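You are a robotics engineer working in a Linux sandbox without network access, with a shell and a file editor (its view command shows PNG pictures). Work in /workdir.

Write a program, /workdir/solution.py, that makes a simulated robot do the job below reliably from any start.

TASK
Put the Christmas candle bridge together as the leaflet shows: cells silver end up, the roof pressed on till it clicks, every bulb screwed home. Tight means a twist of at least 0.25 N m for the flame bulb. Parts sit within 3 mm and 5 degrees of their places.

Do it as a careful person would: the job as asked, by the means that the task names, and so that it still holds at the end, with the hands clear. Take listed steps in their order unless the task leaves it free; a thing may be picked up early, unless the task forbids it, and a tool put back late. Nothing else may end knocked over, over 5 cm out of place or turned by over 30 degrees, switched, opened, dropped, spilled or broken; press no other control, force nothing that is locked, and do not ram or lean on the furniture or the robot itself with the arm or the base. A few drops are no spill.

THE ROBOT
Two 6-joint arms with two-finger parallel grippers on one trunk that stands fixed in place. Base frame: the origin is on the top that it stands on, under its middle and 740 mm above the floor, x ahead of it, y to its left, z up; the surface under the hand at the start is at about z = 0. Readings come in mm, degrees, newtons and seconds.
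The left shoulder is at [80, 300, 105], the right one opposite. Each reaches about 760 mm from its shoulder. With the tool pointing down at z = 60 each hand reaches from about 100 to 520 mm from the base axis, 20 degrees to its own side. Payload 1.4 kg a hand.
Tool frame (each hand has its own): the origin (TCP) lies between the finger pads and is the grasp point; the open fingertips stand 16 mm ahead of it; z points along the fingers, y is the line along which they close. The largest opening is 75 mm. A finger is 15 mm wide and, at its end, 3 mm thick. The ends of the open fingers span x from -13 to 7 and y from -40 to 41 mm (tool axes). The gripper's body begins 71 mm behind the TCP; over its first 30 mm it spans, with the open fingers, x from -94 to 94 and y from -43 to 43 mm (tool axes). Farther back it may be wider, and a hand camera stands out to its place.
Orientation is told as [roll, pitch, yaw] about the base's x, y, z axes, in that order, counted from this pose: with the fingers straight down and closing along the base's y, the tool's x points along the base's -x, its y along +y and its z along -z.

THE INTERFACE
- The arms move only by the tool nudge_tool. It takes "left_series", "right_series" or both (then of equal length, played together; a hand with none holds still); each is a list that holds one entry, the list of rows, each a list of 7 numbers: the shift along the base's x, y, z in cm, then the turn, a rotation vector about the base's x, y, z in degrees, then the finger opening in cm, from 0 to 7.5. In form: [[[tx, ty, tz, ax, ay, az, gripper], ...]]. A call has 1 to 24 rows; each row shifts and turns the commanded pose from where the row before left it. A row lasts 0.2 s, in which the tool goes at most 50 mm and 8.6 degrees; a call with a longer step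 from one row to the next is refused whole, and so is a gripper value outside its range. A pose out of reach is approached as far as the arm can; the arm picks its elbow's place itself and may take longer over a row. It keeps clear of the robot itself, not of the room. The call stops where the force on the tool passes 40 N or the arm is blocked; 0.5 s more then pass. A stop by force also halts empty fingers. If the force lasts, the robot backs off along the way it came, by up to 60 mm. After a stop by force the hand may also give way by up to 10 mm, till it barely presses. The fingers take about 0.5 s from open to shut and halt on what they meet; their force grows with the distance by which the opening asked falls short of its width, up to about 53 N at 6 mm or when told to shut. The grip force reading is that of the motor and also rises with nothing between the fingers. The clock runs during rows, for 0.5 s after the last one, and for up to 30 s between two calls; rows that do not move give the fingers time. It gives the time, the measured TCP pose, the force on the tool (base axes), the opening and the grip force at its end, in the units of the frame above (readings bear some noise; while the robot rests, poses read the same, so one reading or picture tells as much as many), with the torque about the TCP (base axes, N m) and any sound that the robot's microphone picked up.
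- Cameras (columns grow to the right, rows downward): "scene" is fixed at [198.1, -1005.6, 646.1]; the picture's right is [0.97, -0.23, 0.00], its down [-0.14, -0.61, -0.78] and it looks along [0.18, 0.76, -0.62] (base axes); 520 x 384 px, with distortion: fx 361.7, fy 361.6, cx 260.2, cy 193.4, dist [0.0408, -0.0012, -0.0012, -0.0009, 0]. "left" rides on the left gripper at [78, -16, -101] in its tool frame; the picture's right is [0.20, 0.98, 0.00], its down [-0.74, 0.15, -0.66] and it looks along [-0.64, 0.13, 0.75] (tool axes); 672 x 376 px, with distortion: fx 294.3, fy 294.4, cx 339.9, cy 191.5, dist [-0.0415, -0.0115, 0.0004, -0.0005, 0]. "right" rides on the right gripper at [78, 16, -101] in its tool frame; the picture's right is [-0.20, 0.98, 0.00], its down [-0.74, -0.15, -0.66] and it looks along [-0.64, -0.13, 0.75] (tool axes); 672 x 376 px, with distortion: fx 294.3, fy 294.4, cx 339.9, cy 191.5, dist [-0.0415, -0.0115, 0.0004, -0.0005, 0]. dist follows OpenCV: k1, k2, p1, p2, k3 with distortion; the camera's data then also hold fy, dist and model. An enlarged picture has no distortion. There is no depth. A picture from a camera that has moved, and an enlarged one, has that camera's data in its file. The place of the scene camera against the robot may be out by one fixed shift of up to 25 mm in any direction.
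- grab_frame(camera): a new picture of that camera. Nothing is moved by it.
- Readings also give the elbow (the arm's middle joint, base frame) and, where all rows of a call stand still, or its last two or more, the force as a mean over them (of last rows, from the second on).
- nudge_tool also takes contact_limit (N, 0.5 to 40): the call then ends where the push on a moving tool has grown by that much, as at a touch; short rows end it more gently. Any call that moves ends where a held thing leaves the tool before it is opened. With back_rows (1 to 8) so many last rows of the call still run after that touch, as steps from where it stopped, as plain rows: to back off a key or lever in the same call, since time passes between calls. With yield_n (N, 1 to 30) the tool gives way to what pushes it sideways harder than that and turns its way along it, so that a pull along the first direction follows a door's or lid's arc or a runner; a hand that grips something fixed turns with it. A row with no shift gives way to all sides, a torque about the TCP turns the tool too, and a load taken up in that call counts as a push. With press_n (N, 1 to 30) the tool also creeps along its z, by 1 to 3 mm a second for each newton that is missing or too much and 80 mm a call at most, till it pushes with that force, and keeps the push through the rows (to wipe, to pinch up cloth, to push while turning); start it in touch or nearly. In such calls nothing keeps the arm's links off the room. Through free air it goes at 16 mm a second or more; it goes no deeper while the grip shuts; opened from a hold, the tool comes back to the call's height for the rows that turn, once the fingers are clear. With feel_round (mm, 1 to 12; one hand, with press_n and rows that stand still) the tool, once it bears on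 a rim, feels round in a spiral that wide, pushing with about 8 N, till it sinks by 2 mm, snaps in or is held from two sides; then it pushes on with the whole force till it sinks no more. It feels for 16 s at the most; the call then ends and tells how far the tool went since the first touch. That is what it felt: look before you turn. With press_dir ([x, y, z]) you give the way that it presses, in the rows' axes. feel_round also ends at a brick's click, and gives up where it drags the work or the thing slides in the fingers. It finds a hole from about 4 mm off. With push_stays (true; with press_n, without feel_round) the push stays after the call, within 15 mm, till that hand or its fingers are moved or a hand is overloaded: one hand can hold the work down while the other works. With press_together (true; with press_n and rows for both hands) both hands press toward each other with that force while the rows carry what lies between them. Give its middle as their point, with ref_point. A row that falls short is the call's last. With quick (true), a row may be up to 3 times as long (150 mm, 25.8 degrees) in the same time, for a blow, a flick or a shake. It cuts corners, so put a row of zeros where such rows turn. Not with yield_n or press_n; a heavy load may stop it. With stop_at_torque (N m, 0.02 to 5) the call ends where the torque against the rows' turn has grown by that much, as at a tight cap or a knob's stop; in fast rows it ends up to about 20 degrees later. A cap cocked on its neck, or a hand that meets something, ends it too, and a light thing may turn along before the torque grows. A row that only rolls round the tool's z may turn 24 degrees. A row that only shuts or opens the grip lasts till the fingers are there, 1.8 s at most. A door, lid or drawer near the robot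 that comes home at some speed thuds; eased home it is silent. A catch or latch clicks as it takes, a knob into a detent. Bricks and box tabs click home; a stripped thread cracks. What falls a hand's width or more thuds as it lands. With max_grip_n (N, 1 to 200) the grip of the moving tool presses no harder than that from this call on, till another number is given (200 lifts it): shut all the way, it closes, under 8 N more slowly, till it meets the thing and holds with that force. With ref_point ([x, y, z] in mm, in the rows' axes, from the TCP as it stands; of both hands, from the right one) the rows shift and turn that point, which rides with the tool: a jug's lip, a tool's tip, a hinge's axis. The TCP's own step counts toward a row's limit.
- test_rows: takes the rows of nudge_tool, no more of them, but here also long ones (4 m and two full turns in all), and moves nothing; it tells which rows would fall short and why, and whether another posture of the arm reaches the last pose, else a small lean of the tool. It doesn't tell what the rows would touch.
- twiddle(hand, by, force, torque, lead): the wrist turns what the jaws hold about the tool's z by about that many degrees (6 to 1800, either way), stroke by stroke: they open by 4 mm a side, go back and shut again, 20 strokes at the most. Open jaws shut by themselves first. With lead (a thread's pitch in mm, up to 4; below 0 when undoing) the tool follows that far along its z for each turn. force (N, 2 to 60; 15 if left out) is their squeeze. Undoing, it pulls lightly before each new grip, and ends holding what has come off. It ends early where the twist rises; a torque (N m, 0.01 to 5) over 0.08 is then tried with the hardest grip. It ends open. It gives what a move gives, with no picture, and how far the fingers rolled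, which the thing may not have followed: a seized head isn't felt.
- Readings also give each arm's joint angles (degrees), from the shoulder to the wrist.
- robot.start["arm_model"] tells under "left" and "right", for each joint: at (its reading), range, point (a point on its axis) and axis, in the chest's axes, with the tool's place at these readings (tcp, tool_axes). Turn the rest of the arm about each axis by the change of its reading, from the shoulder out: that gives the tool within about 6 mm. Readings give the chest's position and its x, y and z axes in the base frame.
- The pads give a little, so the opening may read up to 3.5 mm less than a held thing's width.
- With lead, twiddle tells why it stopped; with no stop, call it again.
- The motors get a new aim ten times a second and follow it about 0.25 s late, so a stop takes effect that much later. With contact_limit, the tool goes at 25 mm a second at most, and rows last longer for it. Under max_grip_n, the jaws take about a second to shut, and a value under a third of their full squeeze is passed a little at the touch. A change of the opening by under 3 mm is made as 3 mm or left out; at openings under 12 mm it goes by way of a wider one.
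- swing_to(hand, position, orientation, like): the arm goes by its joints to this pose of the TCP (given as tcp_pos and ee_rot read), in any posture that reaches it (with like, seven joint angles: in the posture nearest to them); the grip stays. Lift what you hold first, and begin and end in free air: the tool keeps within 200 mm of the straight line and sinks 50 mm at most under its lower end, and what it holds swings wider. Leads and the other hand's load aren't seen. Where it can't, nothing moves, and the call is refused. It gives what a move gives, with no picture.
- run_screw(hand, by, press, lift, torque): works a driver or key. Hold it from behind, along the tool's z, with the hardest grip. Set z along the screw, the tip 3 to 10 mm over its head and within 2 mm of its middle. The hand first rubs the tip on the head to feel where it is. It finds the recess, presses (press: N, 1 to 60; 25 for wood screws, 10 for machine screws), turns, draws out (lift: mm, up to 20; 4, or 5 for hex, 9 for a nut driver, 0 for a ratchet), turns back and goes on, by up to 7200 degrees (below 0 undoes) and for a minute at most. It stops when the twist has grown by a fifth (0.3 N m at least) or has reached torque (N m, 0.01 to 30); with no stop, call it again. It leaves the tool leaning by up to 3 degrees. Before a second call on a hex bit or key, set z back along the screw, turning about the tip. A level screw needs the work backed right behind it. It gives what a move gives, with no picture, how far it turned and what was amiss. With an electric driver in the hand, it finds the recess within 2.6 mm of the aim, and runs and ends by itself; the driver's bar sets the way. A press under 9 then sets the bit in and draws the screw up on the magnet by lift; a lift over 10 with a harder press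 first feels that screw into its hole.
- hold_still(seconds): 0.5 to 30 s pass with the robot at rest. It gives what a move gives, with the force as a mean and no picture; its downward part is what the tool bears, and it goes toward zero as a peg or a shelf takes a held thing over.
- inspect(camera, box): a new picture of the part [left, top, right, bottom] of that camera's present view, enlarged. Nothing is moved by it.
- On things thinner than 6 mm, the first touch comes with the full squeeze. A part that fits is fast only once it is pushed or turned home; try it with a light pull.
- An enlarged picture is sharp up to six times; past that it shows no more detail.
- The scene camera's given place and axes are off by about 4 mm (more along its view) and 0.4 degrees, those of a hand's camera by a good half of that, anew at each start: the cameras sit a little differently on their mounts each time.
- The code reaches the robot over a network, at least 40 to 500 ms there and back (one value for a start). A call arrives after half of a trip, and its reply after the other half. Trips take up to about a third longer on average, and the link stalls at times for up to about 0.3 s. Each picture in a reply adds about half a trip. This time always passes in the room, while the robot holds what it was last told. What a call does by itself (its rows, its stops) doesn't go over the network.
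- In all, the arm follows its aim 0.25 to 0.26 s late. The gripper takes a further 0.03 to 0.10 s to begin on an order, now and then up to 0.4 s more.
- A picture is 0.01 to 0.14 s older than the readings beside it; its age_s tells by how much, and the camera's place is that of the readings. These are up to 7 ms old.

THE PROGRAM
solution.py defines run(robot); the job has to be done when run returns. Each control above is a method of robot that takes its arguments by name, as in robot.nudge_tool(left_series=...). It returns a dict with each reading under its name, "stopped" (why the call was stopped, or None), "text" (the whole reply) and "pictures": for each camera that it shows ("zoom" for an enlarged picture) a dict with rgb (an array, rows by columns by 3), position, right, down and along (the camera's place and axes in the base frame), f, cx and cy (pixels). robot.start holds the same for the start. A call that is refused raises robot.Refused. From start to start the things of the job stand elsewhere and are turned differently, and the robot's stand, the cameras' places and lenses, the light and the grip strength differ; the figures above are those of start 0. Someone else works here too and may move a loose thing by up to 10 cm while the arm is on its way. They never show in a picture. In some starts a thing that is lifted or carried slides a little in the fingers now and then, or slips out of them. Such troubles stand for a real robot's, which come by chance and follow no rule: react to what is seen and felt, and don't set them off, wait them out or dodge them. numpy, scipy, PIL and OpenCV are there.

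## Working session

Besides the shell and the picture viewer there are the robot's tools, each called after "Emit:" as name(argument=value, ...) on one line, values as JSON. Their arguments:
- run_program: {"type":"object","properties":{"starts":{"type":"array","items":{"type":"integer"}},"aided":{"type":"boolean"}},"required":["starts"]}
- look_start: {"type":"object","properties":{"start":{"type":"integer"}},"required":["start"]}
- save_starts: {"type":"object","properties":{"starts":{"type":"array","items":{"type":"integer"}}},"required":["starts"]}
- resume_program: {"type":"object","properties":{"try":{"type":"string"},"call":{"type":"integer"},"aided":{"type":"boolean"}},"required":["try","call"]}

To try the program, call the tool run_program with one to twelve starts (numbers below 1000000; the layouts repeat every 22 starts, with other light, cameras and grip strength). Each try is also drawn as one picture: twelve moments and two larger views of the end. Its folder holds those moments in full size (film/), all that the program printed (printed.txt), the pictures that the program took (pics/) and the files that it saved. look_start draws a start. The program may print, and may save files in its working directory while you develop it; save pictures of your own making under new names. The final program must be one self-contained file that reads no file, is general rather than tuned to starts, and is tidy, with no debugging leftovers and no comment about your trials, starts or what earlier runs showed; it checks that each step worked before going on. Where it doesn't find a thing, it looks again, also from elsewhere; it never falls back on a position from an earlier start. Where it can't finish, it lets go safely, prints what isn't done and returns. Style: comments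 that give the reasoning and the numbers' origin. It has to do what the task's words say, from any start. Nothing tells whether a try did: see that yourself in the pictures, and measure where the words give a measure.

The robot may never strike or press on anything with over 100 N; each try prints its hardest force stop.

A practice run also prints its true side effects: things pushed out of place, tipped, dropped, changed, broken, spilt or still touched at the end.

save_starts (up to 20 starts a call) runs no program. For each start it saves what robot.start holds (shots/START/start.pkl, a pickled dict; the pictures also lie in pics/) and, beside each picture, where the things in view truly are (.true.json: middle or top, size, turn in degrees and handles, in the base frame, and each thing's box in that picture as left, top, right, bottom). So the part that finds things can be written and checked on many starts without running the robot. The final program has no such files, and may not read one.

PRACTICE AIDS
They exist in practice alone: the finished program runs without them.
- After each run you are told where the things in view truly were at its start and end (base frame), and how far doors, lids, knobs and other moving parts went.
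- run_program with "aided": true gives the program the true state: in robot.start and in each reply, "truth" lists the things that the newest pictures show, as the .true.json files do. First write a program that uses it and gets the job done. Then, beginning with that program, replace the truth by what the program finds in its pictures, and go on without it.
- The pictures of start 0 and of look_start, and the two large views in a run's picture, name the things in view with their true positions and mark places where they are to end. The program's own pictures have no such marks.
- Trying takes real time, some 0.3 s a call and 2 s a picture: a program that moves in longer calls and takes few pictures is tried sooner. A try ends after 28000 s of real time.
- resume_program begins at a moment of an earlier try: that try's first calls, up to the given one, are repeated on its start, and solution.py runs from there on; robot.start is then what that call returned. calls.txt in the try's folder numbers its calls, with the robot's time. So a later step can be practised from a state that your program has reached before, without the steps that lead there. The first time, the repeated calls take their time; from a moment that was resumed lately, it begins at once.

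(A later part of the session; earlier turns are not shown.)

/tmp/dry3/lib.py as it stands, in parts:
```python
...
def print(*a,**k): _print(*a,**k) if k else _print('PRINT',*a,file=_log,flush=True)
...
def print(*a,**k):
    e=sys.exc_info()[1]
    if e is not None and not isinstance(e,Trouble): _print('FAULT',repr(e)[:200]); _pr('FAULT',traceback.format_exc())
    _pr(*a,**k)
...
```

View /workdir/tmp/c.png

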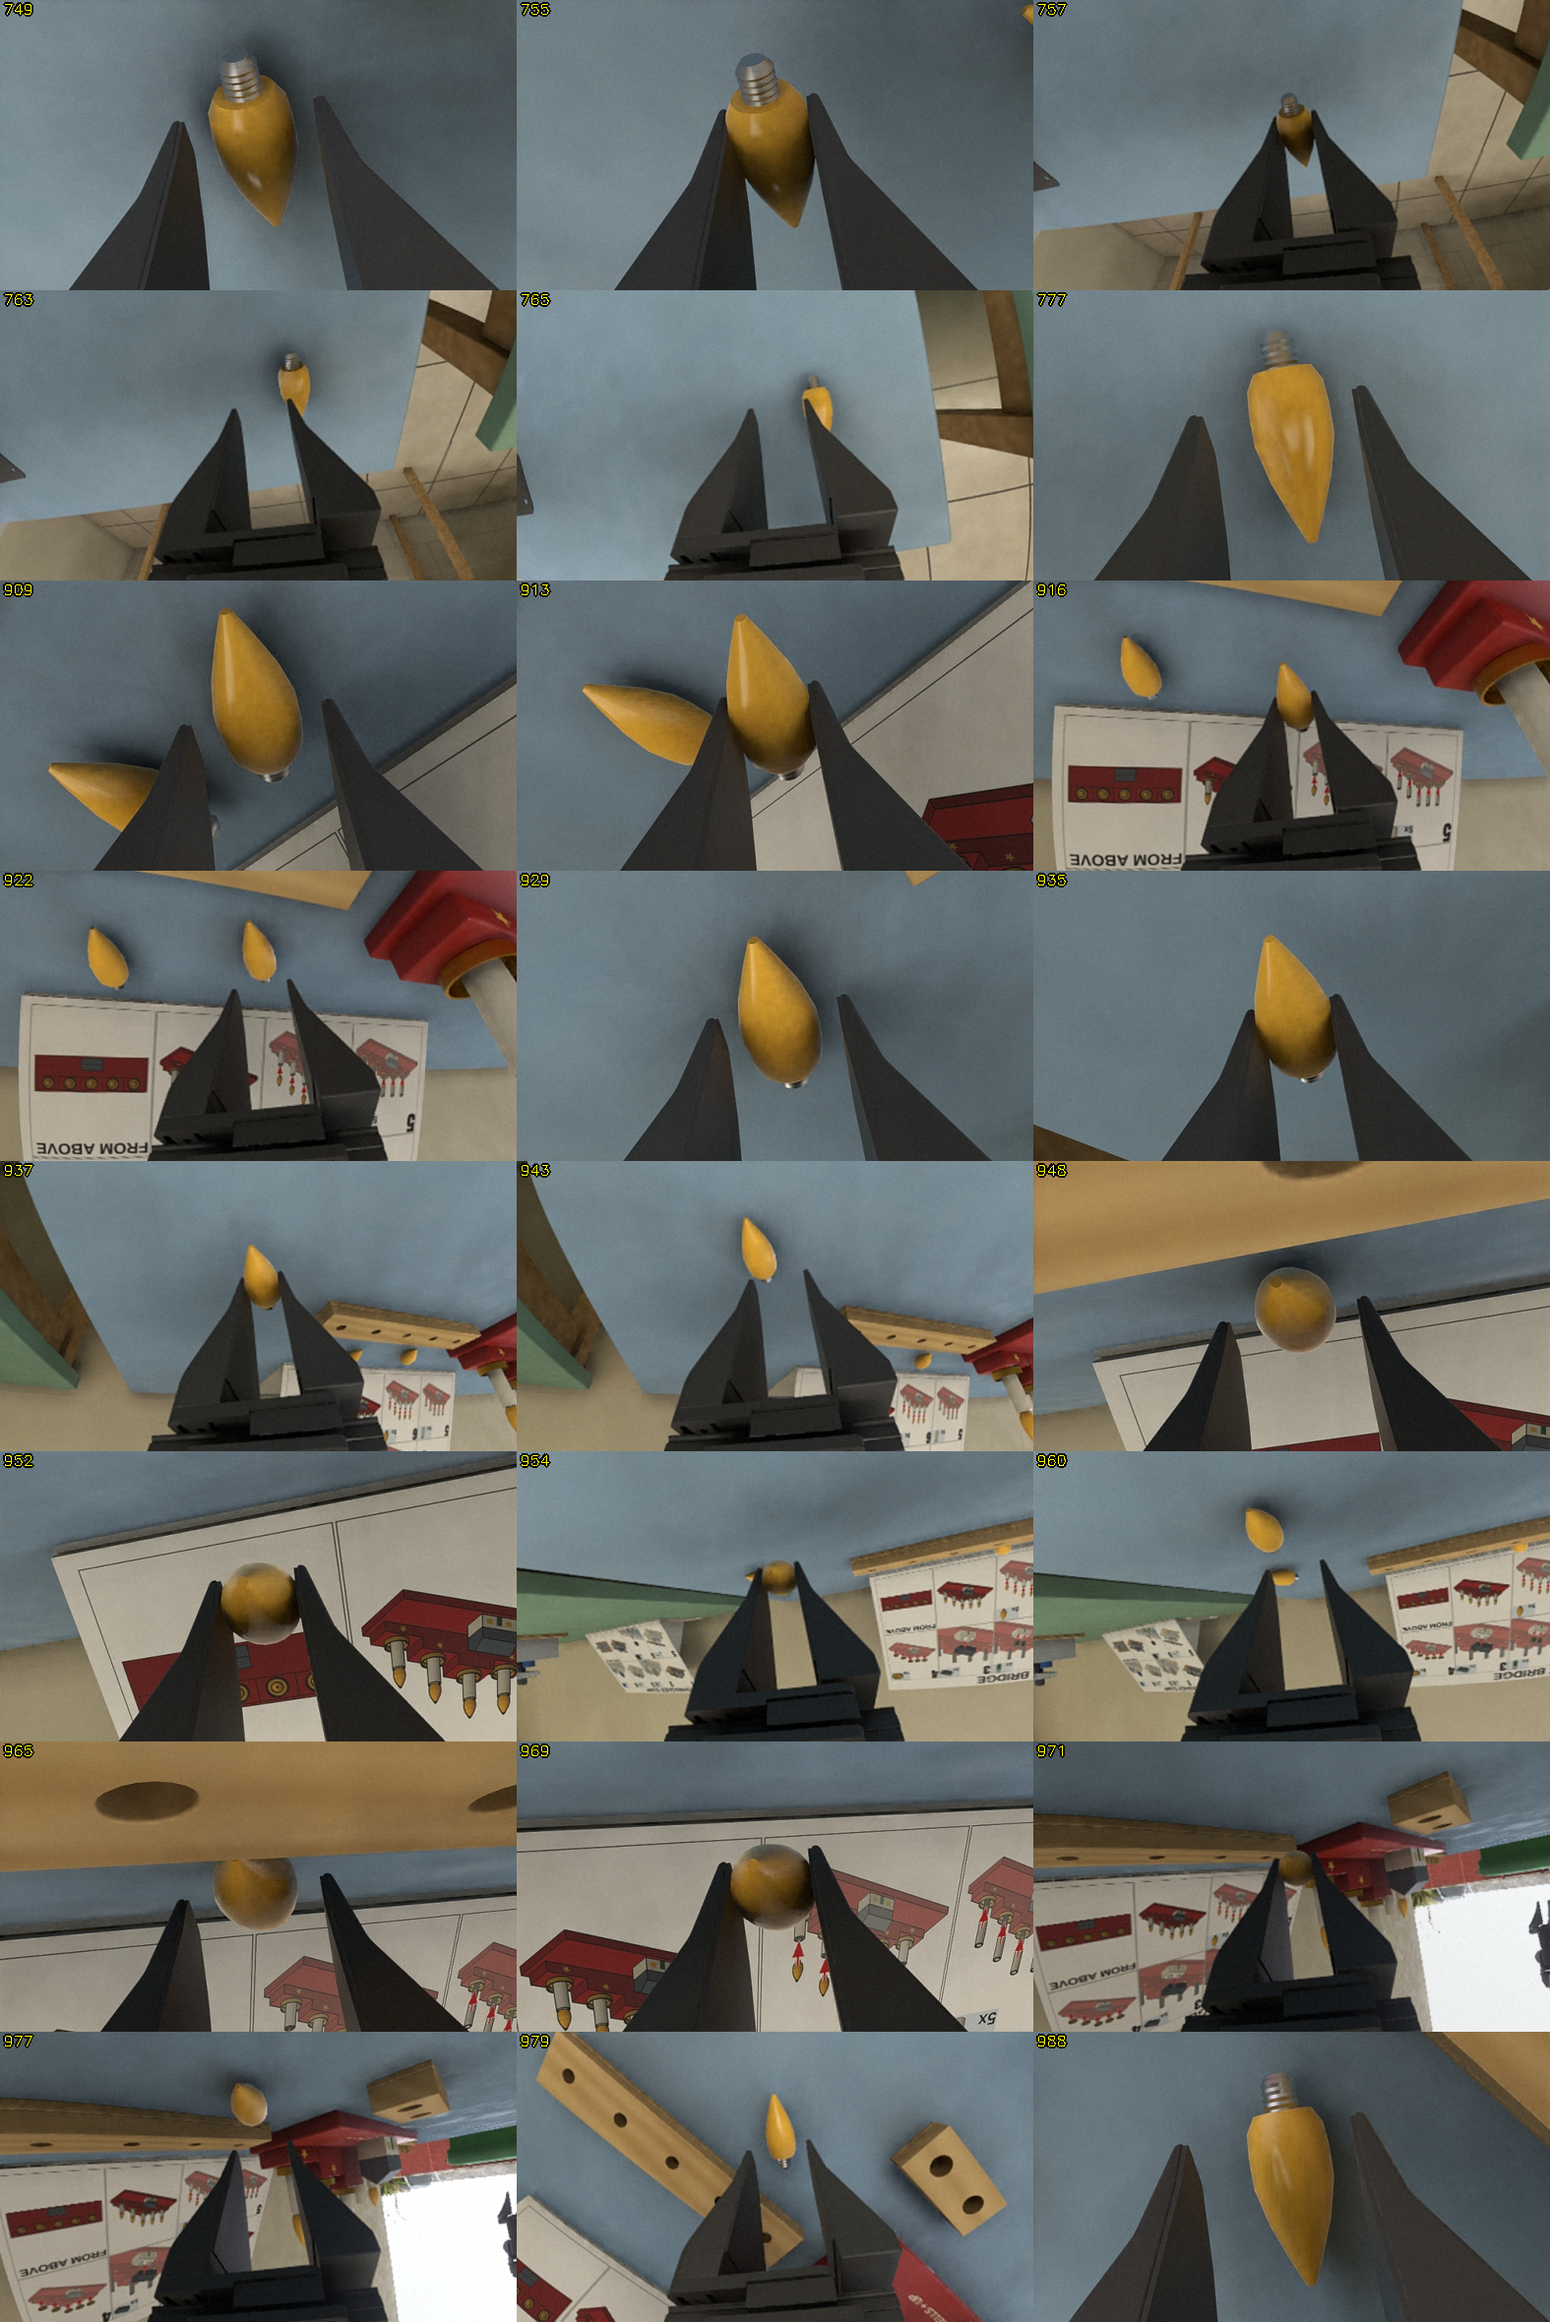

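View /workdir/tmp/a.png

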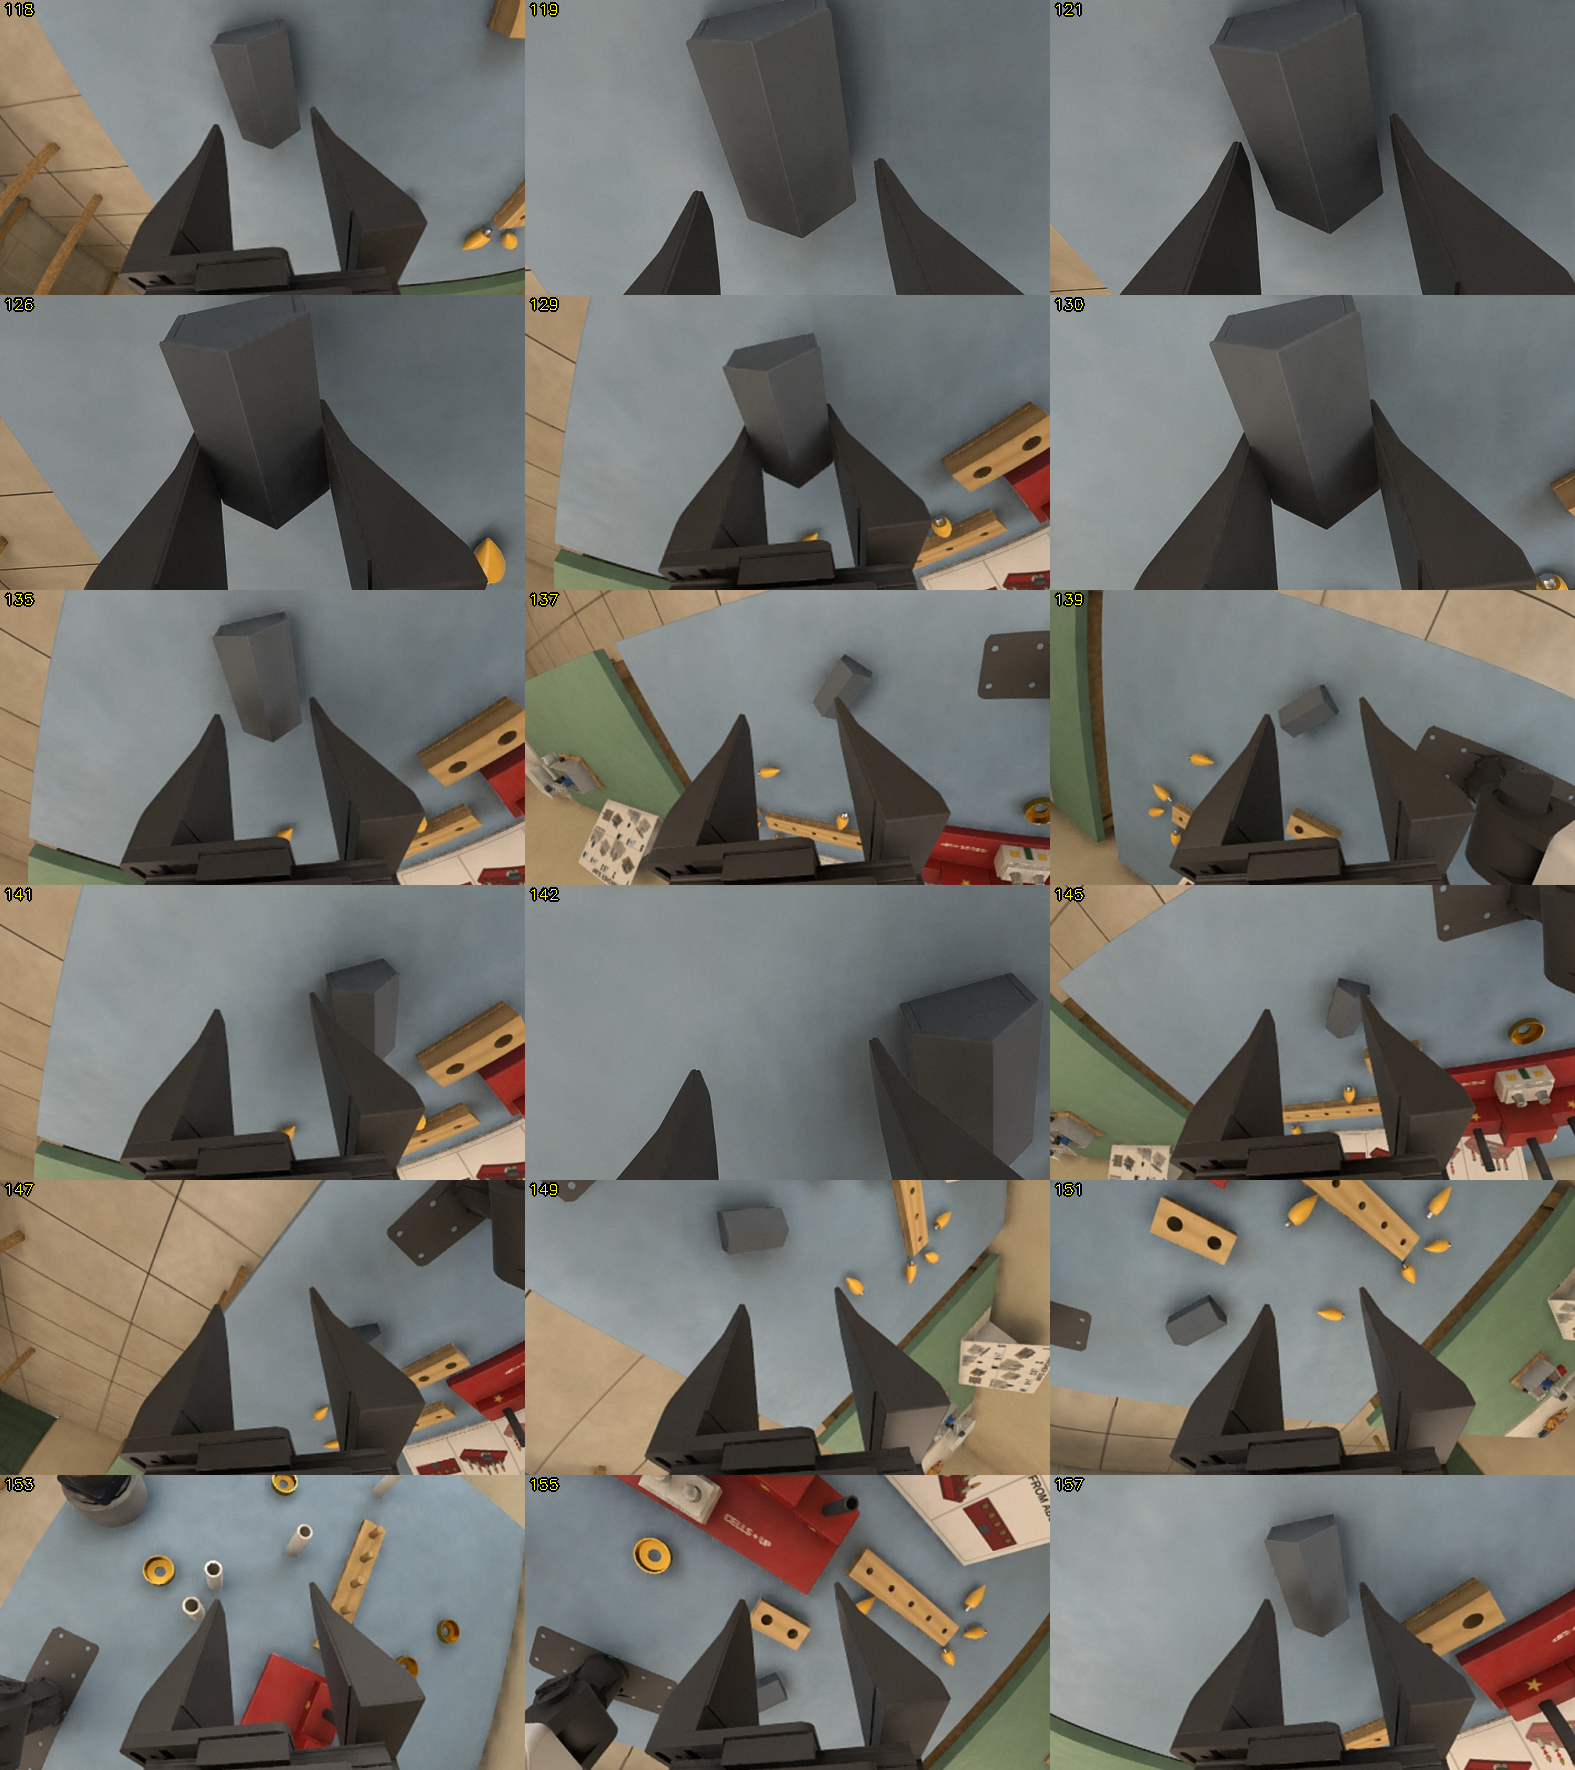

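```bash
cd /workdir && md5sum solution.py runs/050_start351/solution.py && wc -l solution.py && grep -n -E "^(import|from) " solution.py; echo ---; grep -n -i -E "open\(|imread|imwrite|pickle|np\.load|np\.save|truth|debug|TODO|start [0-9]+|trial|earlier run" solution.py; echo ---; grep -n "print(" solution.py; ./py -c "import ast;ast.parse(open('solution.py').read());print('parses')"
```

```text
80f2ba4d929453300605f1a97bcb76f1  solution.py
80f2ba4d929453300605f1a97bcb76f1  runs/050_start351/solution.py
2607 solution.py
16:import contextlib
17:import copy
18:import functools
19:import math
21:import cv2
22:import numpy as np
23:from scipy.spatial import ConvexHull
24:from scipy.spatial.transform import Rotation
---
---
2574:                print(f"{goal.name}: {why}")
2604:        print(why)
2607:    print("Not done: " + ", ".join(left) if left else "The candle bridge is put together.")
parses
```

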